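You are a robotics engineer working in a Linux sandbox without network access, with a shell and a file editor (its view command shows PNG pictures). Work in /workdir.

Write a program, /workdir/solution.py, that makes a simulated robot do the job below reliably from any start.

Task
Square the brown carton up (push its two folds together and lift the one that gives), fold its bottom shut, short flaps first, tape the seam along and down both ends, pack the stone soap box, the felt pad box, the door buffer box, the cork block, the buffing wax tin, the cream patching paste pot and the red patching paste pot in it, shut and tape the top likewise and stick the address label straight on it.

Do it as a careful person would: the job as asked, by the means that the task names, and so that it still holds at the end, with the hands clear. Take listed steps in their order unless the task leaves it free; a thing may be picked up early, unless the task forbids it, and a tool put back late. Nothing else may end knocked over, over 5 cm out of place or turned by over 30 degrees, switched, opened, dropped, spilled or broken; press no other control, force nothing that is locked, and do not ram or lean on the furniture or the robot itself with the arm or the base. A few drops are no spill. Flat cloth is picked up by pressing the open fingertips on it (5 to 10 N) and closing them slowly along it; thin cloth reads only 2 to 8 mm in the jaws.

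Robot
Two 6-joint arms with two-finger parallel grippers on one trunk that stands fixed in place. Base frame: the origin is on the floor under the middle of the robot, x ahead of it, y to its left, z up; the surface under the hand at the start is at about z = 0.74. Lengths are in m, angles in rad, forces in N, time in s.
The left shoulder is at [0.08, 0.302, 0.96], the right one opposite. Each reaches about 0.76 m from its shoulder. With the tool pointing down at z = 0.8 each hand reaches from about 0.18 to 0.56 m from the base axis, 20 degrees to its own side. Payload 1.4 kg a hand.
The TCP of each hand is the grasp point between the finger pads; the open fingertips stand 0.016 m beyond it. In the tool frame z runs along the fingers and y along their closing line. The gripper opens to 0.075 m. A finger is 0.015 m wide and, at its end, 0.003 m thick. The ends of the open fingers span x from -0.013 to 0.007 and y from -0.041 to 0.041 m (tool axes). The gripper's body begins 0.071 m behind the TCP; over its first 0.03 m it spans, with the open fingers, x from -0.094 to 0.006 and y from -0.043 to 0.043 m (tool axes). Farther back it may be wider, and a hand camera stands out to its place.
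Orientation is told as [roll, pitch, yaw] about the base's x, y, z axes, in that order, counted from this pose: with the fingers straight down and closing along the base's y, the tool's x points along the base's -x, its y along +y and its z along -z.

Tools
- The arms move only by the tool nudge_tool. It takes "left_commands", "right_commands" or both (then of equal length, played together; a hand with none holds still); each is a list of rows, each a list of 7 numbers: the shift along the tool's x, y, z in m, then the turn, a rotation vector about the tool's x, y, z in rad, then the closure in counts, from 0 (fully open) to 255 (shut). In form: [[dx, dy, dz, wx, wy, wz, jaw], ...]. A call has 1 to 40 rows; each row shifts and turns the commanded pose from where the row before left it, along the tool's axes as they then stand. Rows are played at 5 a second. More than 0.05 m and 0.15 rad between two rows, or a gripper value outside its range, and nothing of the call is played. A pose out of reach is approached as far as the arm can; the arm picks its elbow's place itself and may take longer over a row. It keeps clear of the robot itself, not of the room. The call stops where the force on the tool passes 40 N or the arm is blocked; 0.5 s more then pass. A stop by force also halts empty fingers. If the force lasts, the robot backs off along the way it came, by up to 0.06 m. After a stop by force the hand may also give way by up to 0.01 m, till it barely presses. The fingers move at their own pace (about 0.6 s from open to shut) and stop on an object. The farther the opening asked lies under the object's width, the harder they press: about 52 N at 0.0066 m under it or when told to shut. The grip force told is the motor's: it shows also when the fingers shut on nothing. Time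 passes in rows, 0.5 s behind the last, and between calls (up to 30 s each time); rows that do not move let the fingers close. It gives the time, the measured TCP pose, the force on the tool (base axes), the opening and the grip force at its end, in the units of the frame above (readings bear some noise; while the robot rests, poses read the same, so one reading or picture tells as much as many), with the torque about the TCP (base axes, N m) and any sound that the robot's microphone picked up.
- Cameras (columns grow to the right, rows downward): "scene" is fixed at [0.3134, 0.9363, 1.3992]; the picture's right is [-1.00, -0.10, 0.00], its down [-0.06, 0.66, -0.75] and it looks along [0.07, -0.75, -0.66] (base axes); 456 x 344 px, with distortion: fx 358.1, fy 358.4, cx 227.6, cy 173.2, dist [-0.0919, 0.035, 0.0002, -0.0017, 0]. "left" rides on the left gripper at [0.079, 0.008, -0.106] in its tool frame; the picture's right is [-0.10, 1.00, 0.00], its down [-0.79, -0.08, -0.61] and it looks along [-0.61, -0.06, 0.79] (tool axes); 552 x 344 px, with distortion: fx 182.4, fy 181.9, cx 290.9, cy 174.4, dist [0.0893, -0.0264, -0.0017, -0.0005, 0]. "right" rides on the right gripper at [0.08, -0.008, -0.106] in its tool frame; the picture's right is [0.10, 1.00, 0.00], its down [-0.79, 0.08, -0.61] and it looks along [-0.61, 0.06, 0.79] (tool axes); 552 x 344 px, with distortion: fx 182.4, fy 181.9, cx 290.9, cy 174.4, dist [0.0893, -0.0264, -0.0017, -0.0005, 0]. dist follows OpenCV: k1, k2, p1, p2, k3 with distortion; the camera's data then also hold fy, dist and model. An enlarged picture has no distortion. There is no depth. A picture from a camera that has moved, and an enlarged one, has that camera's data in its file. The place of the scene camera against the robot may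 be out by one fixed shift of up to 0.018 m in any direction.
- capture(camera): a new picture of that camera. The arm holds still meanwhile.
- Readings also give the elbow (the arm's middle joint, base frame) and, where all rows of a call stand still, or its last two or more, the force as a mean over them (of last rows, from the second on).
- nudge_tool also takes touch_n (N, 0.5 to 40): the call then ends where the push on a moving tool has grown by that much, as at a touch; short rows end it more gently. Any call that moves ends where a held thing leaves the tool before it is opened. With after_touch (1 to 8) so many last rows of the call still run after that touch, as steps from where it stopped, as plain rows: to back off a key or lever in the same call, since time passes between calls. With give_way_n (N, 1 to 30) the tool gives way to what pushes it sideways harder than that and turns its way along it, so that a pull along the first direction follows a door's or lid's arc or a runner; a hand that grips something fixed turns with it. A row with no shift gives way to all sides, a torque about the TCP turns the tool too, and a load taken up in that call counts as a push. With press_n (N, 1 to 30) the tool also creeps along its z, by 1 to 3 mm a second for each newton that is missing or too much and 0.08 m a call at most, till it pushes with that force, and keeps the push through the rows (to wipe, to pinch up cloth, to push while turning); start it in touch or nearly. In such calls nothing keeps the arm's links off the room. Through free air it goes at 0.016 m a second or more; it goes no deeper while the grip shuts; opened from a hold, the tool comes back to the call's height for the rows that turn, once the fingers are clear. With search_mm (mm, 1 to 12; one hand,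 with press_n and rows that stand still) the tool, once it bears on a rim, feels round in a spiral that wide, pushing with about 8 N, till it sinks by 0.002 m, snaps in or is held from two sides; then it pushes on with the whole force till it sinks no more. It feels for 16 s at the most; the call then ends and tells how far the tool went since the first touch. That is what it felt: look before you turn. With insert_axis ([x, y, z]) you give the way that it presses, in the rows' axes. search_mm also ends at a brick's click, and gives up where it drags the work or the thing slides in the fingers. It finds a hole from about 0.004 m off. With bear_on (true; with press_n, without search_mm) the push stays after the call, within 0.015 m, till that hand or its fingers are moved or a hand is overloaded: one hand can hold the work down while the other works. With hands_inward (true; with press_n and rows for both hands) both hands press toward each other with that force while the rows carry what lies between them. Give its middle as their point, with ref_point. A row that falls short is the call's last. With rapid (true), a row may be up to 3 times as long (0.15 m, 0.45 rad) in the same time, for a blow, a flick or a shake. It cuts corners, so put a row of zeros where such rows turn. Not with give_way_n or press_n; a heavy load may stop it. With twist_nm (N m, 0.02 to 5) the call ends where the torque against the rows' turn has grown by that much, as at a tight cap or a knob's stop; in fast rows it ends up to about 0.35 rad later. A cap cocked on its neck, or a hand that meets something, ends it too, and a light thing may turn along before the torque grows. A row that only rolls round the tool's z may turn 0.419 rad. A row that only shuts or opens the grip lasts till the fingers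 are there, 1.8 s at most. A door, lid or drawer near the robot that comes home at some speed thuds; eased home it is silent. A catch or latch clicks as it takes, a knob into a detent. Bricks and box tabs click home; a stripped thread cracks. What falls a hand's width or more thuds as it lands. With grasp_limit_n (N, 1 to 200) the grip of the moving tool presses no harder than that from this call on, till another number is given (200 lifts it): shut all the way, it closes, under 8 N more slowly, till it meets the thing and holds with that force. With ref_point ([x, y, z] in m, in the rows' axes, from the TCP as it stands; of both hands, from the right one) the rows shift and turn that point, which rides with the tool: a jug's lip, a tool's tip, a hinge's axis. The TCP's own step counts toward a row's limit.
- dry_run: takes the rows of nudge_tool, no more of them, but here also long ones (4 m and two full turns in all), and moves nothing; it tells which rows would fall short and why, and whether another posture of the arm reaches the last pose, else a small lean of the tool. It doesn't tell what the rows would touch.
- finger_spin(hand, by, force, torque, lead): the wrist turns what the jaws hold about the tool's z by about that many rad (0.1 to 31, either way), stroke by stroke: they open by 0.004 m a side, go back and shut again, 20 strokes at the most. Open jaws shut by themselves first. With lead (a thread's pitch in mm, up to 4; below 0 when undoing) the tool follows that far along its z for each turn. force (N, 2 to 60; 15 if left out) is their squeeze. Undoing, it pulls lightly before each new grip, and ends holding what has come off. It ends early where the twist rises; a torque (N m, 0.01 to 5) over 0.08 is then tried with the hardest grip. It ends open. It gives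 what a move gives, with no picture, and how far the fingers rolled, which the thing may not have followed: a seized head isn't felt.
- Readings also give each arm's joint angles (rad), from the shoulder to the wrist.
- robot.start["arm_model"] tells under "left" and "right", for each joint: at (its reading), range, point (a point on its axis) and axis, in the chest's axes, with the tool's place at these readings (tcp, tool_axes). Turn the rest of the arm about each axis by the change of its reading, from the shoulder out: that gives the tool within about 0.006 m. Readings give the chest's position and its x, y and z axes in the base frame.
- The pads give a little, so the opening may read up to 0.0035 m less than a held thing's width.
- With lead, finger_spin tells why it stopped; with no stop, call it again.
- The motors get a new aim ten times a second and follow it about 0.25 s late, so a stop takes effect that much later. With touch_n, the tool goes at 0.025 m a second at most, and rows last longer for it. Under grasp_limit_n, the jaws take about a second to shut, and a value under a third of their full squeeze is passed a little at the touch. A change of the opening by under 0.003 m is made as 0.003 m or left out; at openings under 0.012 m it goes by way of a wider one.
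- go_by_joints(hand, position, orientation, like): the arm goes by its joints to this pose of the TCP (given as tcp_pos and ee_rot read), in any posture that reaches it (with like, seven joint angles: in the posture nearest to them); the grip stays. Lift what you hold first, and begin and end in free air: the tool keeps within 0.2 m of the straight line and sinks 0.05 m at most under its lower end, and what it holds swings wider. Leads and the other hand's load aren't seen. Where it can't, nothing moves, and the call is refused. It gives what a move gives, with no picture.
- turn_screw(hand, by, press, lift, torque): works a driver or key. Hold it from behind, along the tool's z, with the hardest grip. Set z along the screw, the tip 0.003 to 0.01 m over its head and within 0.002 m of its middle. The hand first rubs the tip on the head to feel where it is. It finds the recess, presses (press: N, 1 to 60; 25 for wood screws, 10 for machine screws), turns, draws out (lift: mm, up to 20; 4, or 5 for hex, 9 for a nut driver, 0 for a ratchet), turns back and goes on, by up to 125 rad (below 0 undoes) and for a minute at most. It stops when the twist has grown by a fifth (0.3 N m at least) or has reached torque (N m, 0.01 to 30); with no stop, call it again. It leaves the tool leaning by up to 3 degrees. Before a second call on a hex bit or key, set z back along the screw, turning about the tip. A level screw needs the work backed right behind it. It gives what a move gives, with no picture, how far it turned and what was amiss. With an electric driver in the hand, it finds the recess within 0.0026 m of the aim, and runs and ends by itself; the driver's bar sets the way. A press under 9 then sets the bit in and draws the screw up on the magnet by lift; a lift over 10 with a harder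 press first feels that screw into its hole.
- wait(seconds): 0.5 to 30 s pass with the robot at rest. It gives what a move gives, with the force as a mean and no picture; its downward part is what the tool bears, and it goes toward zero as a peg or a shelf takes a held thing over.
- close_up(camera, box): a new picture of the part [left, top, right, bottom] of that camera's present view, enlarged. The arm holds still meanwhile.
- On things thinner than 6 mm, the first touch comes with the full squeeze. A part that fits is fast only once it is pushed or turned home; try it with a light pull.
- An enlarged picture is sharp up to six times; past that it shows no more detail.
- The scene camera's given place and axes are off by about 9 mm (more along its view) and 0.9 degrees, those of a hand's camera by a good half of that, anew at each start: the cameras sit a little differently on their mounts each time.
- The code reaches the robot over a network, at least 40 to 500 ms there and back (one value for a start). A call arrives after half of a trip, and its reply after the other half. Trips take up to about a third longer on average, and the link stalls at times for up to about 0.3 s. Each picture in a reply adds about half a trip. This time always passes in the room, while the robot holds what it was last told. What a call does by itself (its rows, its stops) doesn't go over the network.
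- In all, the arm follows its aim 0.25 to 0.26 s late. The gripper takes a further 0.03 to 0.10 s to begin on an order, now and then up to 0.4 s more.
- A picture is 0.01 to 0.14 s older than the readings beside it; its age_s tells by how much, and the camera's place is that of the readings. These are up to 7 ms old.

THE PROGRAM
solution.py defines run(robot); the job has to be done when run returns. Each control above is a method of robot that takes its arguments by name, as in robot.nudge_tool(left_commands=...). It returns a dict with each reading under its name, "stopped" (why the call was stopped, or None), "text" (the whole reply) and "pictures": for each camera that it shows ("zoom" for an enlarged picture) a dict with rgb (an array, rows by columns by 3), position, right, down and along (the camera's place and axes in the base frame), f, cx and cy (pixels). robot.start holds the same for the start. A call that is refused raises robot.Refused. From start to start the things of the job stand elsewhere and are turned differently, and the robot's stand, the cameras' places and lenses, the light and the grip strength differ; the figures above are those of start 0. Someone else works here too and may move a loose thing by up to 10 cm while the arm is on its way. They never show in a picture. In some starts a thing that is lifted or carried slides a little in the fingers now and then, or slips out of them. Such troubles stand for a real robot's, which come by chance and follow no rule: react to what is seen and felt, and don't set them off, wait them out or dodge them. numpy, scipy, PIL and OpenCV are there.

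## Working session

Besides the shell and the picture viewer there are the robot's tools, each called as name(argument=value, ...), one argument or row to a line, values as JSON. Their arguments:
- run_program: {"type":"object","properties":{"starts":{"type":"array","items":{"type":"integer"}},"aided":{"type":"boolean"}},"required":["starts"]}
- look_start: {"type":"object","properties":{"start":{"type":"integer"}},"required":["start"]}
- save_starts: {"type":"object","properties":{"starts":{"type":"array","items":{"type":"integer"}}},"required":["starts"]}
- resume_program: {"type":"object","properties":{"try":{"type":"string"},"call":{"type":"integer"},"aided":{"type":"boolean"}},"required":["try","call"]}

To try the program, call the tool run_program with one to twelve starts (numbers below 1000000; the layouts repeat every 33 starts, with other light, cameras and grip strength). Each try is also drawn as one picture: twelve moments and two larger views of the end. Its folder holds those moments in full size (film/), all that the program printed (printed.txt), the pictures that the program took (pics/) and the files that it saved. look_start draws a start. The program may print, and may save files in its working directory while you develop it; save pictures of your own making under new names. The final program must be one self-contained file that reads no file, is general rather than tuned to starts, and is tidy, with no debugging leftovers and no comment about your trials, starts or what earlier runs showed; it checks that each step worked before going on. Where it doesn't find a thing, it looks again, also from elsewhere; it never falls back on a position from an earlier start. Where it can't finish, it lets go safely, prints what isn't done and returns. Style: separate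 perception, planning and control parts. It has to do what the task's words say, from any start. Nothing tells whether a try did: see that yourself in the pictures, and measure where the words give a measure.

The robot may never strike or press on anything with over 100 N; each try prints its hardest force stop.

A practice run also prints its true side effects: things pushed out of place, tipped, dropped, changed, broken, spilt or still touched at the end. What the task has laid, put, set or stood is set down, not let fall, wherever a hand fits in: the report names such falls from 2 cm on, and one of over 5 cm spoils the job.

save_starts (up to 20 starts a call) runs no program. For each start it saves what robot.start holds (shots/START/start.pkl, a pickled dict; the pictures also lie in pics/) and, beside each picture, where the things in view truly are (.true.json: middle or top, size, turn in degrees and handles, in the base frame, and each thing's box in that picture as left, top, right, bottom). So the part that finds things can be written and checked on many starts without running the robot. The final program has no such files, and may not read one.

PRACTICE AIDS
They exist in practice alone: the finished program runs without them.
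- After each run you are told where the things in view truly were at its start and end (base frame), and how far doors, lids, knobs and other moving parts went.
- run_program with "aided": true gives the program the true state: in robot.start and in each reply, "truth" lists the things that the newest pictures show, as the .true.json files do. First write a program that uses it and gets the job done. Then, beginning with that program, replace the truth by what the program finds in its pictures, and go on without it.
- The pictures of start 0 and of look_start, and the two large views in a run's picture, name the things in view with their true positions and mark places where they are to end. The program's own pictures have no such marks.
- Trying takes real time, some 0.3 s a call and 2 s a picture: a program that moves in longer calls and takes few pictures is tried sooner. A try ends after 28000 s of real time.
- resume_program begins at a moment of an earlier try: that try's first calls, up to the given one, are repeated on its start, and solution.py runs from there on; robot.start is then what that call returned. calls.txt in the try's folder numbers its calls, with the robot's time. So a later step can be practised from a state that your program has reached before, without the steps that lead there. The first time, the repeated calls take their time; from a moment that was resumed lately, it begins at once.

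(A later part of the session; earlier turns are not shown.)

```bash
cd /workdir && cat src/20_control* src/30_calibration*
```

```text
# ======================================================================================================================
# Control
# ======================================================================================================================

FRICTION_LAG = rad([0.25, 0.15, 0.3, 0.7, 0.55, 0.55])      # how far each motor trails its aim,
LOAD_LAG = rad([0.05, 0.08, 0.1, 0.1, 0.1, 0.1])            # and how much more for each N m that it bears
MOTOR_STIFFNESS = np.array([80, 80, 80, 10, 10, 10.0])      # N m / rad
FULL_GRIP = 200


class Trouble(Exception):
    """A step that didn't work and couldn't be put right."""


class View:
    """One picture with its camera's lens and place."""

    def __init__(self, picture, camera):
        self.camera = camera
        self.rgb = np.ascontiguousarray(picture['rgb'])
        self.position = np.array(picture['position'], float)
        u, _, v = np.linalg.svd(np.array([picture['right'], picture['down'], picture['along']], float).T)
        self.axes = u @ v
        self.lens = np.array([[picture['f'], 0, picture['cx']], [0, picture.get('fy', picture['f']), picture['cy']],
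                              [0, 0, 1.0]])
        self.distortion = np.array(picture.get('dist', np.zeros(5)), float)
        self.joints = self.loads = self.opening = self.tool = None

    def pixels(self, local):
        depth = np.maximum(local[..., 2], 1e-4)
        x, y = local[..., 0] / depth, local[..., 1] / depth
        r2 = np.minimum(x * x + y * y, 3.6)
        k1, k2, p1, p2, k3 = self.distortion
        gain = 1 + r2 * (k1 + r2 * (k2 + r2 * k3))
        u = x * gain + 2 * p1 * x * y + p2 * (r2 + 2 * x * x)
        v = y * gain + p1 * (r2 + 2 * y * y) + 2 * p2 * x * y
        return np.stack([self.lens[0, 0] * u + self.lens[0, 2], self.lens[1, 1] * v + self.lens[1, 2]], -1)

    def project(self, points):
        return self.pixels((np.asarray(points, float) - self.position) @ self.axes)

    def local_rays(self, pixels):
        pixels = np.asarray(pixels, float).reshape(-1, 1, 2)
        flat = cv2.undistortPointsIter(pixels, self.lens, self.distortion, None, None, (3, 30, 1e-8)).reshape(-1, 2)
        return np.column_stack([flat, np.ones(len(flat))])

    def on_level(self, pixels, z):
        rays = self.local_rays(pixels) @ self.axes.T
        return self.position + rays * ((z - self.position[2]) / rays[:, 2])[:, None]

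    def sample(self, points, image=None, smooth=cv2.INTER_LINEAR):
        """The picture (or an image of its size) at a 2-D array of points of the room; zero outside the view."""
        pixels = self.project(points).astype(np.float32)
        pixels[(points - self.position) @ self.axes[:, 2] < 0.01] = -10
        return cv2.remap(self.rgb if image is None else image, pixels[..., 0], pixels[..., 1], smooth)


class Arm:
    """One arm: how its readings differ from the truth, and what it was last told."""

    def __init__(self, hand, start):
        self.hand = hand
        self.offset = np.zeros(6)
        self.give = rad([0.0, 0.02, 0.17, 0.08, 0.0, 0.12])
        self.play = np.zeros(6)
        self.aim = self.read_pose(start)
        camera = View(start['pictures'][hand], hand)
        self.mount = self.aim[1].T @ (camera.position - self.aim[0]), self.aim[1].T @ camera.axes
        self.goal = self.aim
        self.lag, self.trim = np.zeros(6), np.zeros(6)
        self.opening = OPEN
        self.push, self.push_point = ZERO, TIP
        self.carried = []

    def read_pose(self, reply):
        axes = Rotation.from_euler('xyz', reply[self.hand + '_ee_rot']).as_matrix() @ DOWN
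        return np.array(reply[self.hand + '_tcp_pos'], float), axes

    def read_joints(self, reply):
        return (solve_arm(self.hand, self.read_pose(reply))[0] + np.delete(reply[self.hand + '_joint angles'], 2)) / 2

    def loads(self):
        return [(self.push, self.push_point)] + self.carried

    def bending(self, q, loads):
        """True joint angles less the read ones, the moment on each joint, and the loads' share of the motors' torque."""
        weight, exerted = joint_torques(self.hand, q, loads)
        moment = weight - exerted
        return self.offset + self.give * moment + self.play * np.tanh(moment / 0.05), moment, exerted

    def true_pose(self, q, loads):
        return chain(self.hand, q + self.bending(q, loads)[0])[2]

    def place_camera(self, view):
        view.tool = position, axes = self.true_pose(view.joints, view.loads)
        view.position, view.axes = position + axes @ self.mount[0], axes @ self.mount[1]

    def row_to(self, pose):
        """The nudge_tool row that brings the tool to a true pose, allowing for sag, friction and the loads."""
        q = solve_arm(self.hand, pose)[0]
        self.lag = np.clip(self.lag + (q - solve_arm(self.hand, self.goal)[0]) / 0.003, -1, 1)
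        bending, moment, exerted = self.bending(q, self.loads())
        aim = q - bending + self.lag * (FRICTION_LAG + LOAD_LAG * np.abs(moment)) + self.trim + exerted / MOTOR_STIFFNESS
        position, axes = chain(self.hand, np.clip(aim, LIMITS[:, 0] + 0.015, LIMITS[:, 1] - 0.015))[2]
        shift, turn = self.aim[1].T @ (position - self.aim[0]), rotvec(self.aim[1].T @ axes)
        part = min(1.0, 0.0495 / (norm(shift) + 1e-9), 0.149 / (norm(turn) + 1e-9))
        shift, turn = shift * part, turn * part
        self.aim = self.aim[0] + self.aim[1] @ shift, self.aim[1] @ turned(turn)
        self.goal = pose
        return [*map(float, shift), *map(float, turn), int(np.clip(round(255 * (1 - self.opening / OPEN)), 0, 255))]


def swing_poses(hand, start, goal, step, turn):
    """Through free air: the TCP goes straight while the wrist turns the way that its joints allow."""
    first, last = solve_arm(hand, start)[0], solve_arm(hand, goal)[0]

    def at(part):
        by_joints = chain(hand, first + (last - first) * part)[2]
        straight = start[0] + (goal[0] - start[0]) * part
        for blend in (1.0, 0.66, 0.33):
            found = by_joints[0] + (straight - by_joints[0]) * blend, by_joints[1]
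            if reach_margin(hand, found) > 0.04:
                return found
        return by_joints

    marks = [start] + [at(part) for part in np.linspace(0, 1, 13)[1:-1]] + [goal]
    cost = np.cumsum([0] + [max(norm(b[0] - a[0]) / step, angle_between(a[1], b[1]) / turn, 1e-6)
                            for a, b in zip(marks, marks[1:])])
    rows = int(np.ceil(cost[-1]))
    places = np.interp(np.arange(1, rows + 1) / rows * cost[-1], cost, np.arange(len(marks)))
    lower = np.minimum(places.astype(int), len(marks) - 2)
    return [between(marks[i], marks[i + 1], place - i) for i, place in zip(lower, places)]


class Path:
    """A way for one hand, row by row; each row is (pose, opening, push)."""

    def __init__(self, arm):
        self.hand = arm.hand
        self.pose, self.opening, self.push = arm.goal, arm.opening, arm.push
        self.rows = []

    def through(self, poses, opening=None, push=None):
        """Rows at these poses, over which the push changes evenly; a new opening is asked for at once."""
        first = self.push
        self.opening = self.opening if opening is None else opening
        self.push = first if push is None else np.asarray(push, float)
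        for i, pose in enumerate(poses):
            self.rows.append((pose, self.opening, first + (self.push - first) * (i + 1) / len(poses)))
        self.pose = poses[-1]
        return self

    def line(self, pose, step=0.03, turn=0.11, rows=1, **changes):
        pose = np.asarray(pose[0], float), pose[1]
        rows = max(rows, int(np.ceil(norm(pose[0] - self.pose[0]) / step)),
                   int(np.ceil(angle_between(pose[1], self.pose[1]) / turn)))
        return self.through([between(self.pose, pose, (i + 1) / rows) for i in range(rows)], **changes)

    def by(self, shift, **options):
        return self.line(shifted(self.pose, shift), **options)

    def hold(self, rows=1, **changes):
        return self.through([self.pose] * rows, **changes)

    def swing(self, pose, step=0.04, **changes):
        return self.through(swing_poses(self.hand, self.pose, (np.asarray(pose[0], float), pose[1]), step, 0.135), **changes)


class Rig:
    """The robot, spoken to in true poses."""

    def __init__(self, robot):
        self.robot = robot
        self.reply = robot.start
        self.arms = {hand: Arm(hand, robot.start) for hand in HANDS}
        self.lenses = {camera: View(picture, camera) for camera, picture in robot.start['pictures'].items()}
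        self.stop = None

    def call(self, tool, **arguments):
        reply = getattr(self.robot, tool)(**arguments)
        if 'left_tcp_pos' in reply:
            self.reply = reply
        return reply

    def pose(self, hand):
        arm = self.arms[hand]
        return arm.true_pose(arm.read_joints(self.reply), arm.loads())

    def tip(self, hand):
        position, axes = self.pose(hand)
        return position + axes @ TIP

    def miss(self, hand):
        """Where the fingertips are, less where they are meant to be."""
        goal = self.arms[hand].goal
        return self.tip(hand) - goal[0] - goal[1] @ TIP

    def width(self, hand):
        return self.reply[hand + '_gripper_width']

    def path(self, hand):
        return Path(self.arms[hand])

    def play(self, *paths, **options):
        """Play the paths together. Returns False where they were cut short, with the reason in self.stop."""
        self.stop = None
        length = max(len(path.rows) for path in paths) + 1
        calls = int(np.ceil(length / 40))
        for rows in np.array_split(np.arange(length), calls):
            commands = {}
            for path in paths:
                arm = self.arms[path.hand]
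                commands[path.hand + '_commands'] = out = []
                for i in rows:
                    pose, arm.opening, arm.push = path.rows[min(i, len(path.rows) - 1)]
                    out.append(arm.row_to(pose))
            reply = self.call('nudge_tool', **commands, **options)
            short = [text for key, text in reply.items() if 'out of reach' in key]
            if reply['stopped'] or short:
                self.stop = reply['stopped'] or 'out of reach: ' + str(short[0])
                for path in paths:
                    self.start_afresh(path.hand)
                return False
        return True

    def start_afresh(self, hand):
        """After a call that was cut short, the robot's aim is where the hand stands."""
        arm = self.arms[hand]
        arm.aim, arm.push = arm.read_pose(self.reply), ZERO
        arm.lag, arm.trim = np.zeros(6), np.zeros(6)
        arm.goal = self.pose(hand)

    def settle(self, *hands, tolerance=0.002, tries=2):
        """In free air: correct what is left between the pose asked for and the pose read."""
        for _ in range(tries):
            off = [hand for hand in hands if norm(self.miss(hand)) > tolerance]
            if not off:
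                return
            for hand in off:
                arm = self.arms[hand]
                error = solve_arm(hand, arm.goal)[0] - solve_arm(hand, self.pose(hand))[0]
                large = np.abs(error) > 0.002
                arm.trim = arm.trim + np.where(large & (np.sign(error) * arm.lag > 0.9), 0.8 * error, 0)
                arm.lag = np.where(large, np.sign(error), arm.lag)
            self.play(*[self.path(hand).hold() for hand in off])

    def wait(self, seconds):
        self.call('wait', seconds=seconds)

    def look(self, camera, box=None):
        """A new picture, or an enlarged part [left, top, right, bottom] of the camera's view."""
        if box is None:
            view = View(self.call('capture', camera=camera)['pictures'][camera], camera)
        else:
            view = View(self.call('close_up', camera=camera, box=[int(v) for v in box])['pictures']['zoom'], camera)
        if camera in HANDS:
            arm = self.arms[camera]
            view.joints, view.loads, view.opening = arm.read_joints(self.reply), arm.loads(), self.width(camera)
            arm.place_camera(view)
        return view


# ======================================================================================================================
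# Perception
# ======================================================================================================================

FINGER_BOX = [200, 110, 380, 222]                # the part of a hand picture that holds the fingertips
FINGER_MARK = np.array([0.0058, 0.003, 0.016])    # what shows as a finger's end, from its pad's face (tool axes)


class Chart:
    """A level grid for pictures seen from straight above: rows run toward the robot, columns to its right."""

    def __init__(self, xs, ys, cell):
        self.x, self.y, self.cell = xs[1], ys[1], cell
        self.shape = int((xs[1] - xs[0]) / cell), int((ys[1] - ys[0]) / cell)

    def place(self, column, row, z):
        return np.stack(np.broadcast_arrays(self.x - row * self.cell, self.y - column * self.cell, z), -1)

    def points(self, z):
        rows, columns = np.indices(self.shape)
        return self.place(columns, rows, z)

    def cells(self, points):
        points = np.asarray(points, float)
        return np.stack([self.y - points[..., 1], self.x - points[..., 0]], -1) / self.cell


def lit(view):
    """The pixels that aren't the black of the fingers or of the label feeder."""
    value = cv2.GaussianBlur(view.rgb.max(2), (0, 0), 1)
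    return value > 0.5 * np.percentile(value, 75)


class Grain:
    """Spots of the bench's grain in one hand picture: their places as first guessed, their looks and their rays."""

    def __init__(self, view):
        reach = 1.3 * (view.position[2] - BENCH)
        x, y = view.position[:2]
        chart = Chart((max(0.2, x - reach), min(0.85, x + reach)), (y - reach, y + reach), 0.001)
        points = chart.points(BENCH)
        clear = cv2.erode(lit(view).astype(np.uint8), np.ones((7, 7), np.uint8), borderValue=0)
        mask = view.sample(points, clear) * (np.hypot(points[..., 0] - x, points[..., 1] - y) < reach)
        image = view.sample(points, np.ascontiguousarray(view.rgb[..., 2]), cv2.INTER_CUBIC)
        sift = cv2.SIFT_create(contrastThreshold=0.015)
        spots = {spot.pt: cv2.KeyPoint(*spot.pt, spot.size, 0, spot.response, spot.octave)
                 for spot in sift.detect(image, mask) if spot.size < 20}
        spots, self.looks = sift.compute(image, list(spots.values()))
        places = np.array([chart.place(spot.pt[0] - 0.25, spot.pt[1] - 0.25, BENCH) for spot in spots]).reshape(-1, 3)
        self.view, self.rays = view, (places - view.position) @ view.axes

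    def places(self):
        rays = self.rays @ self.view.axes.T
        return (self.view.position + rays * (BENCH - self.view.position[2]) / rays[:, 2:])[:, :2]

    def shared_with(self, other, within):
        """The rays, in both pictures, of well spread spots that both show; None if there are too few."""
        if min(len(self.rays), len(other.rays)) < 12:
            return None
        here, there = self.places(), other.places()
        apart = cdist(here, there)
        mine, theirs = np.flatnonzero(apart.min(1) < within), np.flatnonzero(apart.min(0) < 0.06)
        if min(len(mine), len(theirs)) < 12:
            return None
        apart, a, b = apart[np.ix_(mine, theirs)], self.looks[mine], other.looks[theirs]
        unlike = np.where(apart < max(within, 0.03), (a ** 2).sum(1)[:, None] + (b ** 2).sum(1) - 2 * a @ b.T, 1e8)
        best, second = np.partition(unlike, 1, axis=1)[:, :2].T
        choice = unlike.argmin(1)
        good = np.flatnonzero((best < 0.6 * second) & (best < 280 ** 2) & (apart[np.arange(len(mine)), choice] < within))
        good = good[np.argsort(best[good])]
        good = good[np.unique(np.round(here[mine[good]] / 0.02), axis=0, return_index=True)[1]]
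        mine, theirs = mine[good], theirs[choice[good]]
        if len(mine) >= 8 and within > 0.01:
            fits = cv2.findHomography(here[mine], there[theirs], cv2.RANSAC, 0.0012)[1]
            kept = np.flatnonzero(fits) if fits is not None else []
            mine, theirs = mine[kept], theirs[kept]
        return (self.rays[mine], other.rays[theirs]) if len(mine) >= 8 else None


def finger_ends(view):
    """(tool point, ray) for each fingertip that stands clear in an enlarged picture of FINGER_BOX."""
    value = cv2.GaussianBlur(view.rgb.max(2).astype(np.float32), (0, 0), 0.7)
    found = []
    for side in (-1, 1) if view.opening > 0.01 else (0,):
        mark = FINGER_MARK * [1, side, 1] + Y * side * view.opening / 2
        position, axes = view.tool
        column, row = view.project(position + axes @ mark).round().astype(int)
        top, left = max(row - 45, 0), max(column - 45, 0)
        patch = value[top:row + 60, left:column + 46]
        dark = patch < np.percentile(patch, 8) + 0.3 * (np.percentile(patch, 70) - np.percentile(patch, 8))
        parts = cv2.connectedComponents(dark.astype(np.uint8), connectivity=4)[1]
        if not parts[-1].any():
            continue
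        rows, columns = np.nonzero(parts == np.bincount(parts[-1][parts[-1] > 0]).argmax())
        end = rows <= rows.min() + 3
        if rows.min() > 2 and np.ptp(columns[end]) < 22 and np.ptp(columns[rows <= rows.min() + 15]) < 34:
            found.append((mark, view.local_rays([left + columns[end].mean(), top + rows.min()])[0]))
    return found


class Calibration:
    """Finds how the arms truly stand: pictures taken from many postures have to agree on the bench's grain."""

    # For each arm: joint offsets, give under load, play, and the camera's shift and turn on its mount.
    SPREAD = np.concatenate([rad([3.0] * 6), rad([0.01, 0.03, 0.15, 0.12, 0.3, 0.06]), rad([0.01] + [0.1] * 5),
                             [0.007, 0.003, 0.008], rad([0.6] * 3)])
    POSTURE_SPREAD = rad(0.15)

    def __init__(self, arms):
        self.arms = arms
        self.views, self.grains, self.pairs, self.marks = [], [], [], []
        self.moved = np.zeros(48)

    def add(self, view):
        self.views.append(view)
        self.grains.append(Grain(view))

    def add_fingers(self, view):
        ends = finger_ends(view)
        self.marks += [(view.camera, mark, ray) for mark, ray in ends]
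        return len(ends)

    def camera(self, view, own):
        """A picture's camera pose, and its motion (shift at the origin, turn) for each unknown that bears on it."""
        arm = self.arms[view.camera]
        weight, exerted = joint_torques(arm.hand, view.joints, view.loads)
        pivots, joint_axes, (tcp, axes) = chain(arm.hand, view.joints + arm.bending(view.joints, view.loads)[0] + own)
        position = tcp + axes @ arm.mount[0]
        joints = np.vstack([np.cross(pivots, joint_axes).T, joint_axes.T])
        mount = np.block([[axes, np.cross(position, axes.T).T], [np.zeros((3, 3)), axes]])
        moment = weight - exerted
        motion = np.hstack([joints, joints * moment, joints * np.tanh(moment / 0.05), mount, joints])
        return position, axes @ arm.mount[1], motion

    @staticmethod
    def on_bench(camera, rays):
        position, axes, motion = camera
        rays = rays @ axes.T
        rays = rays / rays[:, 2:]
        points = position + rays * (BENCH - position[2])
        shifts = motion[None, :3] + np.cross(motion[3:].T[None], points[:, None]).transpose(0, 2, 1)
        return points[:, :2], shifts[:, :2] - rays[:, :2, None] * shifts[:, 2:]

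    def solve(self):
        """Sets the arms' models. Returns the usual gap left between two pictures of one spot."""
        own = np.zeros((len(self.views), 6))
        for within, rounds in ((0.09, 10), (0.005, 5), (0.003, 4)):
            pairs = [(i, j, self.grains[i].shared_with(self.grains[j], within))
                     for i, j in itertools.combinations(range(len(self.views)), 2)]
            self.pairs = [(i, j, *shared) for i, j, shared in pairs if shared]
            if not self.pairs:
                return np.inf
            gap = self.adjust(own, within / 3, rounds)
        return gap

    def adjust(self, own, first_gap, rounds):
        count = len(self.views)
        spread = np.concatenate([self.SPREAD, self.SPREAD, np.full(6 * count, self.POSTURE_SPREAD)])
        columns = [np.r_[24 * HANDS.index(view.camera) + np.arange(24), 48 + 6 * i + np.arange(6)]
                   for i, view in enumerate(self.views)]
        for step in range(rounds):
            normal = np.diag(1 / spread ** 2)
            pull = np.concatenate([self.moved, own.ravel()]) / spread ** 2
            cameras = [self.camera(view, own[i]) for i, view in enumerate(self.views)]
            gaps = []
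            for i, j, rays_i, rays_j in self.pairs:
                (a, motion_a), (b, motion_b) = self.on_bench(cameras[i], rays_i), self.on_bench(cameras[j], rays_j)
                gaps.append(np.linalg.norm(a - b, axis=1))
                scale = max(0.0006, first_gap * 0.55 ** step)
                trust = 1 / (0.0012 * (1 + (gaps[-1] / scale) ** 2)) * min(1.0, 0.004 / scale)
                rows = (np.concatenate([motion_a, -motion_b], 2) * trust[:, None, None]).reshape(-1, 60)
                used = np.concatenate([columns[i], columns[j]])
                np.add.at(normal, np.ix_(used, used), rows.T @ rows)
                np.add.at(pull, used, rows.T @ ((a - b) * trust[:, None]).ravel())
            for hand, mark, ray in self.marks:
                position, axes = self.arms[hand].mount
                way = unit(axes @ ray)
                across = np.eye(3) - np.outer(way, way)
                gap = across @ (position - mark)
                rows = np.hstack([across, np.cross(np.eye(3), way).T * (way @ (mark - position))])
                trust = 1 / (0.0003 ** 2 * (1 + (scale < 0.003) * (norm(gap) / 0.001) ** 2))
                used = 24 * HANDS.index(hand) + np.arange(18, 24)
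                normal[np.ix_(used, used)] += trust * rows.T @ rows
                pull[used] += trust * rows.T @ gap
            change = -np.linalg.solve(normal, pull)
            self.moved += change[:48]
            own += change[48:].reshape(-1, 6)
            for hand, part in zip(HANDS, change[:48].reshape(2, 24)):
                arm = self.arms[hand]
                arm.offset, arm.give, arm.play = arm.offset + part[:6], arm.give + part[6:12], arm.play + part[12:18]
                arm.mount = arm.mount[0] + part[18:21], turned(part[21:]) @ arm.mount[1]
        for i, view in enumerate(self.views):
            view.position, view.axes = self.camera(view, own[i])[:2]
        self.own, self.normal = own, normal
        return float(np.median(np.concatenate(gaps)))
```

```bash
cd /workdir && cat src/40_eyes* src/50_planning*
```

```text
class Eyes:
    def __init__(self, rig):
        self.rig = rig


# ======================================================================================================================
# Planning
# ======================================================================================================================

# Postures for the first look round, (x, y, z, pitch, roll, spin) for the left and the right hand.
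SURVEY = [
    ((0.36, 0.33, 0.98, 20, 0, 0), (0.36, -0.33, 0.98, 20, 0, 0)),
    ((0.42, 0.13, 0.89, 21, 7, 61), (0.35, -0.28, 0.93, 34, -7, 105)),
    ((0.35, 0.47, 1.0, 26, -8, 129), (0.36, -0.09, 0.9, 26, 3, 117)),
    ((0.44, 0.36, 0.93, 51, -18, 70), (0.45, -0.05, 0.89, 9, -5, 138)),
    ((0.43, 0.44, 0.97, 1, 23, -1), (0.47, 0.01, 0.99, 27, 23, 94)),
    ((0.35, 0.35, 0.96, 11, 42, -56), (0.41, -0.04, 0.92, 14, 30, 107)),
    ((0.49, 0.49, 1.02, 24, -3, -75), (0.52, 0.0, 0.9, 22, 2, 129)),
    ((0.33, 0.33, 0.95, 16, -25, -84), (0.33, -0.04, 0.95, 37, -5, 110)),
    ((0.4, -0.04, 0.98, 13, -23, 16), (0.37, -0.49, 0.99, 15, 9, 33)),
    ((0.33, 0.08, 0.99, 44, 14, -100), (0.42, -0.38, 1.02, 18, 26, -83)),
    ((0.38, 0.09, 0.93, 8, -23, -123), (0.43, -0.47, 0.92, 27, 24, -132)),
    ((0.48, -0.1, 0.99, 18, -36, -143), (0.39, -0.43, 0.92, 44, 12, -124)),
]
REST = {hand: (np.array([0.36, 0.33 * SIDE[hand], 1.03]), facing(0, 35)) for hand in HANDS}
PAD, HOLD_DEPTH = np.array([-0.003, 0, 0.006]), 0.009      # the middle of the fingers' hold, and how far under a good's top
FOLD_OPENING = 0.022
FOLD_HEIGHT = CARD + END_WALL * sind(2)
OVERBEND = 138
FAR_TILT = -44                    # the gun's tilt that keeps its blade off the wall that the tape ends on


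def ease(hand, pose):
    """How far a pose is from the arm's limits, or its camera from the trunk and the bench; under zero it can't be had."""
    camera = pose[0] + pose[1] @ CAMERA_CUBE
    return min(reach_margin(hand, pose), 10 * min(TRUNK.distances(camera) - 0.03, camera[2] - BENCH - 0.022))


def easiest(hand, ways, enough=0.15):
    """The first of these ways (lists of poses) that the arm follows with ease, or else the one it follows best."""
    best, most = None, -np.inf
    for way in ways:
        margin = min(ease(hand, pose) for pose in way)
        if margin > most:
            best, most = way, margin
        if margin > enough:
            break
    return best


def clearance(hand, pose, hull, blocks):
    middles, radii = arm_balls(hand, pose, hull)
    return min([(middles[:, 2] - BENCH - radii).min()] + [(block.distances(middles) - radii).min() for block in blocks])


def within_reach(hand, pose):
    """This pose, or one near it with the joints inside their ranges."""
    return chain(hand, np.clip(solve_arm(hand, pose)[0], LIMITS[:, 0] + 0.12, LIMITS[:, 1] - 0.12))[2]


def clear_way(hand, start, goal, hull, blocks):
    """Poses to swing through, the goal last, so that the arm and what it holds pass the blocks."""
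    wanted = min(0.02, clearance(hand, start, hull, blocks), clearance(hand, goal, hull, blocks)) - 0.003
    homeward = unit(at_height(shoulder_of(hand) - (start[0] + goal[0]) / 2, 0))
    detours = [Z * up + homeward * back + cross(Z, homeward) * side for up in (0, 0.04, 0.08, 0.13, 0.2, 0.27)
               for back in (0, 0.05, 0.11) for side in (0, 0.08, -0.08)]
    best, most = None, -np.inf
    for detour in sorted(detours, key=norm):
        lifted = [within_reach(hand, shifted(end, detour)) for end in (start, goal)]
        for way in ([lifted[0], goal], [lifted[1], goal], [*lifted, goal]) if detour.any() else ([goal],):
            room = np.inf
            for pose in (pose for a, b in zip([start] + way, way) for pose in swing_poses(hand, a, b, 0.025, 0.135)):
                room = min(room, clearance(hand, pose, hull, blocks))
                if room <= most:
                    break
            if room > most:
                best, most = way, room
            if most >= wanted:
                return best
    return best


def backed(pose, by):
    return pose[0] - pose[1][:, 2] * by, pose[1]


def drag_way(hand, start, end):
    """Shut fingertips on the flat carton, from one place of it to another."""
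    along = 0.06 if hand == 'left' else -0.17
    places = [start.toward(end, part) for part in np.linspace(0, 1, 8)]
    return easiest(hand, ([with_point(place.at(along, 0, FLAT_TOP), facing(place.yaw, pitch, -roll * SIDE[hand]))
                           for place in places] for pitch in (0, -10, 10, 20, 30) for roll in (15, 25)))


def fold_way(flat, rise):
    """The right hand's pose for each angle of the end walls: one fingertip at the right fold, one over the top."""
    def pose(angle, pitch):
        fold = flat.at(-FLAT_LEFT - END_WALL * cosd(angle), 0, BENCH + CARD + END_WALL * sind(angle) + rise)
        axes = facing(flat.yaw, np.interp(angle, [30, 100], [0, pitch]), np.interp(angle, [20, 70], [28, 14]))
        return with_point(fold - Z * np.interp(angle, [2, 30], [0, 0.002]), axes, TIP - Y * FOLD_OPENING / 2)

    pitches = (0, 10, 20, 30, 40)
    margins = [min(reach_margin('right', pose(angle, pitch)) for angle in (60, 90, 120, 145)) for pitch in pitches]
    pitch = pitches[int(np.argmax(np.minimum(margins, 0.2)))]
    return lambda angle: pose(angle, pitch)


def clamp_ways(steps, grip):
    """Both hands' ways to move the carton clamped by its end walls between their shut fingertips.

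    Each step is a place on the bench and a tilt away from the robot about it; grip is (far, up) from that place."""
    def pose(hand, edge, tilt, pitch):
        inward = -SIDE[hand] * edge.left
        point = edge.at(SIDE[hand] * (HALF_LENGTH + CARD / 2 + FINGER_END[1]), grip[0] * cosd(tilt) + grip[1] * sind(tilt),
                        BENCH + grip[1] * cosd(tilt) - grip[0] * sind(tilt))
        ahead = edge.far * cosd(pitch) + Z * sind(pitch)
        return with_point(point, pointing(edge.far * sind(pitch) - Z * cosd(pitch) + inward * tand(28), -ahead))

    parts = np.linspace(0, 1, len(steps))
    pitches = [np.interp(parts, [0, 0.35, 0.9], marks) for marks in itertools.product((15, 30, 45, 0, 55), (10, 25), (15, 25, 35, 45))]
    return {hand: easiest(hand, ([pose(hand, *step, pitch) for step, pitch in zip(steps, series)] for series in pitches), 0.3)
            for hand in HANDS}


def slide_steps(start, end, tilt=0.0):
    count = 2 + int(max(norm(end.centre - start.centre) / 0.012, abs(wrap(end.yaw - start.yaw)) / 4))
    return [(start.toward(end, part), tilt) for part in np.linspace(0, 1, count)]


def roll_steps(start, rolled, end, grip):
    """A quarter turn about the carton's far lower edge, which is brought from start to rolled, and then to end."""
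    raised = np.degrees(np.arctan2(-grip[0], grip[1])) - 12
    return ([(start.toward(rolled, part), raised * min(1, 1.5 * part)) for part in np.linspace(0, 1, 13)] +
            [(rolled, tilt) for tilt in np.linspace(raised, 90, 19)[1:]] + slide_steps(rolled, end, 90)[1:])


def pinch_pose(hinge, yaw, tilt, rise):
    """The left hand, raised by rise degrees, on the edge of a long flap that points at the robot and tilt degrees up."""
    flap, back = (-heading(yaw) * cosd(angle) + Z * sind(angle) for angle in (tilt, rise))
    left = heading(yaw + 90)
    return hinge + flap * (FLAP - 0.02) + left * 0.012, pointing(-back * cosd(40) - left * sind(40), left)


def stand_way(lying, end, height):
    """The left hand's way to stand the lying carton up by its upper long flap, whose hinge ends that high."""
    first = Place(lying.at(0, height - WALL / 2), lying.yaw)
    last = Place(end.at(0, -HALF_WIDTH - CARD / 2), end.yaw)
    way = []
    for tilt, rise, moved, turned_by, lift in ((0, 15, 0, 0, 0), (5, 15, 0, 0, 0), (16, 18, 0, 0, 0.002),
                                               (35, 37, 0.25, 0, 0.005), (55, 57, 0.6, 0, 0.01), (70, 72, 0.85, 0.3, 0.02),
                                               (85, 87, 1, 1, 0.015), (90, 92, 1, 1, 0.008), (90, 91, 1, 1, 0)):
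        edge = Place(first.toward(last, moved).centre, first.toward(last, turned_by).yaw)
        hinge = edge.at(0, (2 * HALF_WIDTH + CARD / 2) * sind(tilt) - height * cosd(tilt),
                        BENCH + lift + height * sind(tilt) + (2 * HALF_WIDTH + CARD / 2) * cosd(tilt))
        way.append(pinch_pose(hinge, edge.yaw, tilt, rise))
    return way


class Flap:
    """How one hand's shut fingertips turn a flap, inward (sense 1) or outward, from the angle that it rests at.

    The left hand takes the left short flap and the far long one. Each hand reaches in from its own side with its camera
    outward: that way it fits between the long flaps."""

    def __init__(self, hand, carton, rim, short, rest, sense):
        self.short, self.rest, self.sense = short, rest, sense
        self.end, self.aside = carton.left * SIDE[hand], carton.far
        if short:
            self.outward, self.hinge = self.end, carton.at(HALF_LENGTH * SIDE[hand], 0.02, rim - SHORT_DROP)
        else:
            self.outward, self.hinge = carton.far * SIDE[hand], carton.at(0, HALF_WIDTH * SIDE[hand], rim)
            if hand == 'right':
                self.end, self.aside = -carton.far, -carton.left

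    def touch(self, turn):
        """The hand's pose on the flap turned that far, and the push that usually bends it on from there."""
        angle = self.rest + self.sense * turn
        lean, skew = (np.interp(angle, [90, 150], [38, 24]), 18) if self.short else (57, -12)
        axes = pointing(-Z - self.end * tand(lean) + self.aside * tand(skew), self.end)
        up, out = Z * cosd(angle) - self.outward * sind(angle), self.outward * cosd(angle) + Z * sind(angle)
        radius = np.interp(angle, [30, 150], [0.06, 0.054])
        point, face, lever = self.hinge + up * radius, out * self.sense, radius
        if self.sense * angle < 0 and self.sense > 0:
            point, face, lever = self.hinge + up * FLAP - Z * (FLAP - radius), self.outward, radius * cosd(angle / 2)
        elif self.sense < 0:
            point = point + face * (FLAP - radius) * tand(max(0, lean + angle))
        corner = np.clip(-0.02 * face @ axes, -FINGER_END, FINGER_END)
        moment = np.interp(turn, [0, 10, 22, 35, 70, 150], [0, 0.7, 1, 1, 0.82, 0.66]) * (0.29 if self.short else 0.45)
        return with_point(point + face * CARD / 2, axes, TIP + corner), -face * moment / lever

    def turn_at(self, tip, aimed):
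        """How far the flap is turned, from where the fingertips have got to when they were aimed at another turn."""
        position, axes = self.touch(aimed)[0]
        there, meant = (np.degrees(np.arctan2((self.hinge - point) @ self.outward, point[2] - self.hinge[2]))
                        for point in (tip, position + axes @ TIP))
        return aimed + self.sense * wrap(there - meant)


class Grasp:
    """The left hand on a good. The good squares itself to the jaws as they shut, so that roll and askew don't last.

    turn is from the good's length to the hand's heading, and shift is along that from its middle to the fingers."""

    def __init__(self, good, turn, pitch, shift, roll=0.0, askew=0.0):
        self.good, self.turn, self.pitch, self.shift, self.roll, self.askew = good, turn, pitch, shift, roll, askew
        self.span = good.length if turn % 180 == 90 else good.width
        self.opening = min(OPEN, self.span / cosd(askew) + 0.014 * tand(abs(askew)) + 0.02)

    def taking(self, place):
        point = at_height(place.centre + heading(place.yaw + self.turn) * self.shift, BENCH + self.good.height - HOLD_DEPTH)
        return with_point(point, facing(place.yaw + self.turn + self.askew, self.pitch, self.roll), PAD)

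    def corners(self):
        """The held good's outline at its foot and its top, in tool axes."""
        place = Place(ZERO, 0)
        position, axes = Grasp(self.good, self.turn, self.pitch, self.shift).taking(place)
        return (np.vstack([self.good.outline(place, BENCH + z) for z in (0, self.good.height)]) - position) @ axes

    def hull(self):
        corners = self.corners()[::6 if self.good.round else 1]
        return np.column_stack([corners + 0.2 * (corners.mean(0) - corners), np.full(len(corners), 0.01)])

    def setting(self, point, yaw, pitch, roll=0.0):
        """The hand's pose that has the good over a point, and its lowest edge level with it."""
        axes = facing(yaw, pitch, roll)
        position = with_point(point + heading(yaw) * self.shift, axes, PAD)[0]
        return at_height(position, point[2] - (self.corners() @ axes[2]).min()), axes


class Slot:
    """Where a good goes in the open carton, and how the hand has to lean to fit in there."""

    def __init__(self, along, across, floor, pitch, roll, shift=0.0, on=None):
        self.along, self.across, self.floor, self.pitch, self.roll, self.shift = along, across, floor, pitch, roll, shift
        self.on = on

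    def way(self, carton, grasp):
        """From over the flaps down to the slot."""
        def pose(part, z, pitch):
            return grasp.setting(carton.at(self.along * (0.6 + 0.4 * part), self.across * (0.5 + 0.5 * part), z),
                                 carton.yaw - 90, pitch, self.roll * (0.5 + 0.5 * part))

        return [easiest('left', ([pose(0, RIM['top'] + FLAP + 0.015, pitch)] for pitch in max(self.pitch, 5) + np.arange(0, 30, 5)))[0],
                pose(0, self.floor + 0.075, np.clip(self.pitch, 0, 28)), pose(0.2, self.floor + 0.04, min(self.pitch, 26)),
                pose(1, self.floor + 0.006, self.pitch), pose(1, self.floor, self.pitch)]


# The ends hold only low things: the short flaps swing far down into them as they are folded.
SLOTS = {SOAP: Slot(-0.066, -0.033, BENCH + 0.007, 28, -17, -0.01), CORK: Slot(-0.068, 0.035, BENCH + 0.007, 30, 18, -0.01),
         FELT: Slot(0.008, -0.031, BENCH + 0.005, 5, -13, 0.012), TIN: Slot(0.004, 0.032, BENCH + 0.004, 3, 18),
         BUFFERS: Slot(0.07, 0.018, BENCH + 0.007, -9, 10, 0.014),
         CREAM_POT: Slot(0.006, -0.029, BENCH + 0.037, 10, -11, on=FELT), RED_POT: Slot(0.004, 0.03, BENCH + 0.034, 10, 12, on=TIN)}


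def hover(pose):
    """A little over a pose of the left hand, and nearer where the arm wouldn't reach that."""
    homeward = unit(at_height(shoulder_of('left') - pose[0], 0))
    return easiest('left', ([shifted(pose, Z * 0.035 + homeward * back)] for back in (0, 0.006, 0.012, 0.018)), 0.06)[0]


def fits(pose, opening, blocks):
    """Whether the left hand can come down to this pose between the blocks."""
    if ease('left', pose) < (0.02 if pose[1][2, 2] > -0.7 else 0.08):
        return False
    middles, radii = arm_balls('left', pose, hand_hull(opening))
    return all((block.distances(middles) - radii).min() > 0.001 for block in blocks)


def find_grasp(good, place, blocks, to_pack):
    """The plainest grasp that fits: one that suits the good's slot, or else any that lifts it. None if there is none."""
    slot, radial = SLOTS[good], bearing(place.centre - shoulder_of('left'))
    if to_pack:
        leans = [(slot.pitch + off, slot.shift, abs(off) / 8) for off in (0, 6, 12, 17, -6, -12)]
    else:
        leans = [(pitch, shift, abs(pitch - 15) / 20 - shift * 60) for pitch in range(0, 54, 4)
                 for shift in (0, -0.15 * good.length, -0.3 * good.length)[:3 - 2 * good.round]]
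    if good.round:
        turns = [(radial - place.yaw + off, 0, abs(off) / 90) for off in range(-105, 120, 15)]
    else:
        turns = [(turn, askew, abs(askew) / 12 + abs(wrap(place.yaw + turn - radial)) / 180 + (turn % 180) / 60)
                 for turn in range(0, 360, 180 if to_pack or good.length > 0.065 else 90)
                 for askew in ((0, 15, -15, 30, -30) if turn % 180 == 0 else (0,))
                 if abs(wrap(place.yaw + turn + askew - radial)) < 115]
    choices = sorted((lean[2] + turn[2] + abs(roll) / 8, turn[0], *lean[:2], roll, turn[1])
                     for lean in leans for turn in turns for roll in ((0, 8, -8) if to_pack else (0, 8, -8, 16, -16)))
    for _, *choice in choices:
        grasp = Grasp(good, *choice)
        if fits(grasp.taking(place), grasp.opening, blocks):
            return grasp
    return None


def find_spot(grasp, spots, blocks, later_blocks, to_pack):
    """Where on the bench to set a held good down: its place and the hand's pose. None if no spot will do.

    With to_pack it has to be ready for its slot there, once the later blocks stand too."""
    good = grasp.good
    pitch = grasp.pitch - np.clip(grasp.pitch - SLOTS[good].pitch, -8, 8)
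    for spot in spots:
        radial = bearing(spot - shoulder_of('left'))
        for off in (0, 35, -35, 70, -70):
            place = Place(spot, radial + off - grasp.turn)
            outline = np.vstack([good.outline(place, BENCH), spot])
            if any(block.level_distances(outline).min() < 0.022 for block in blocks + later_blocks):
                continue
            pose = grasp.setting(spot, radial + off, pitch)
            if fits(pose, grasp.span + 0.02, blocks) and (not to_pack or fits(
                    Grasp(good, 0 if grasp.turn % 180 == 90 else grasp.turn, SLOTS[good].pitch + 6, SLOTS[good].shift).taking(place),
                    good.width + 0.02, blocks + later_blocks)):
                return place, pose
    return None


def handle_pose(gun, to_work):
    """The hand on the lying gun's handle: as it comes, or the other way round, as it has to be to work the gun."""
    grip = WORK_GRIP if to_work else CARRY_GRIP
    return gun.at(HANDLE_LEFT, grip, HANDLE_HEIGHT), facing(gun.yaw, 10 * to_work, 0, 180 * to_work)


def on_gun(left, far, to_work=True):
    """A point of the held gun's middle plane, in tool axes."""
    gun = Place(ZERO, 0)
    position, axes = handle_pose(gun, to_work)
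    return axes.T @ (gun.at(left, far, GUN_HEIGHT) - position)


def roller_pose(carton, along, z, tilt):
    """The hand with the gun's roller over the seam, and the gun tilted from straight down toward the carton's left."""
    ahead = -Z * cosd(tilt) + carton.left * sind(tilt)
    gun = np.column_stack([ahead, cross(ahead, carton.far), -carton.far])
    return with_point(carton.at(along, 0, z), gun @ handle_pose(Place(ZERO, 0), True)[1], on_gun(*ROLLER_AT))


def seam_pose(carton, along, z):
    """The left hand's open fingertips on both long flaps."""
    def pose(lean):
        return with_point(carton.at(along, 0, z), pointing(-Z - carton.left * tand(lean), carton.left))

    return easiest('left', ([pose(lean)] for lean in (30, 25, 20, 15, 10, 0)))[0]


def steady_pose(carton, z):
    """The left hand's shut fingertips on the shut carton's far flap, with the arm low and out of the gun's way."""
    return easiest('left', ([with_point(carton.at(0.045, 0.051, z + 0.003), facing(yaw, 75, 0, 90))]
                            for yaw in (-90, -82, -75, -65)))[0]


def flap_pinch(carton, rim):
    """The left hand from above on the standing near flap."""
    return carton.at(0, -HALF_WIDTH, rim + FLAP - 0.02), facing(carton.yaw - 90, 30)


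def view_pose(point, axes, distance):
    """The hand's pose, with these axes, that has a point in the free middle of its camera's view."""
    return with_point(point, axes, CAMERA + distance * np.array([-sind(10), 0, cosd(10)]))
```

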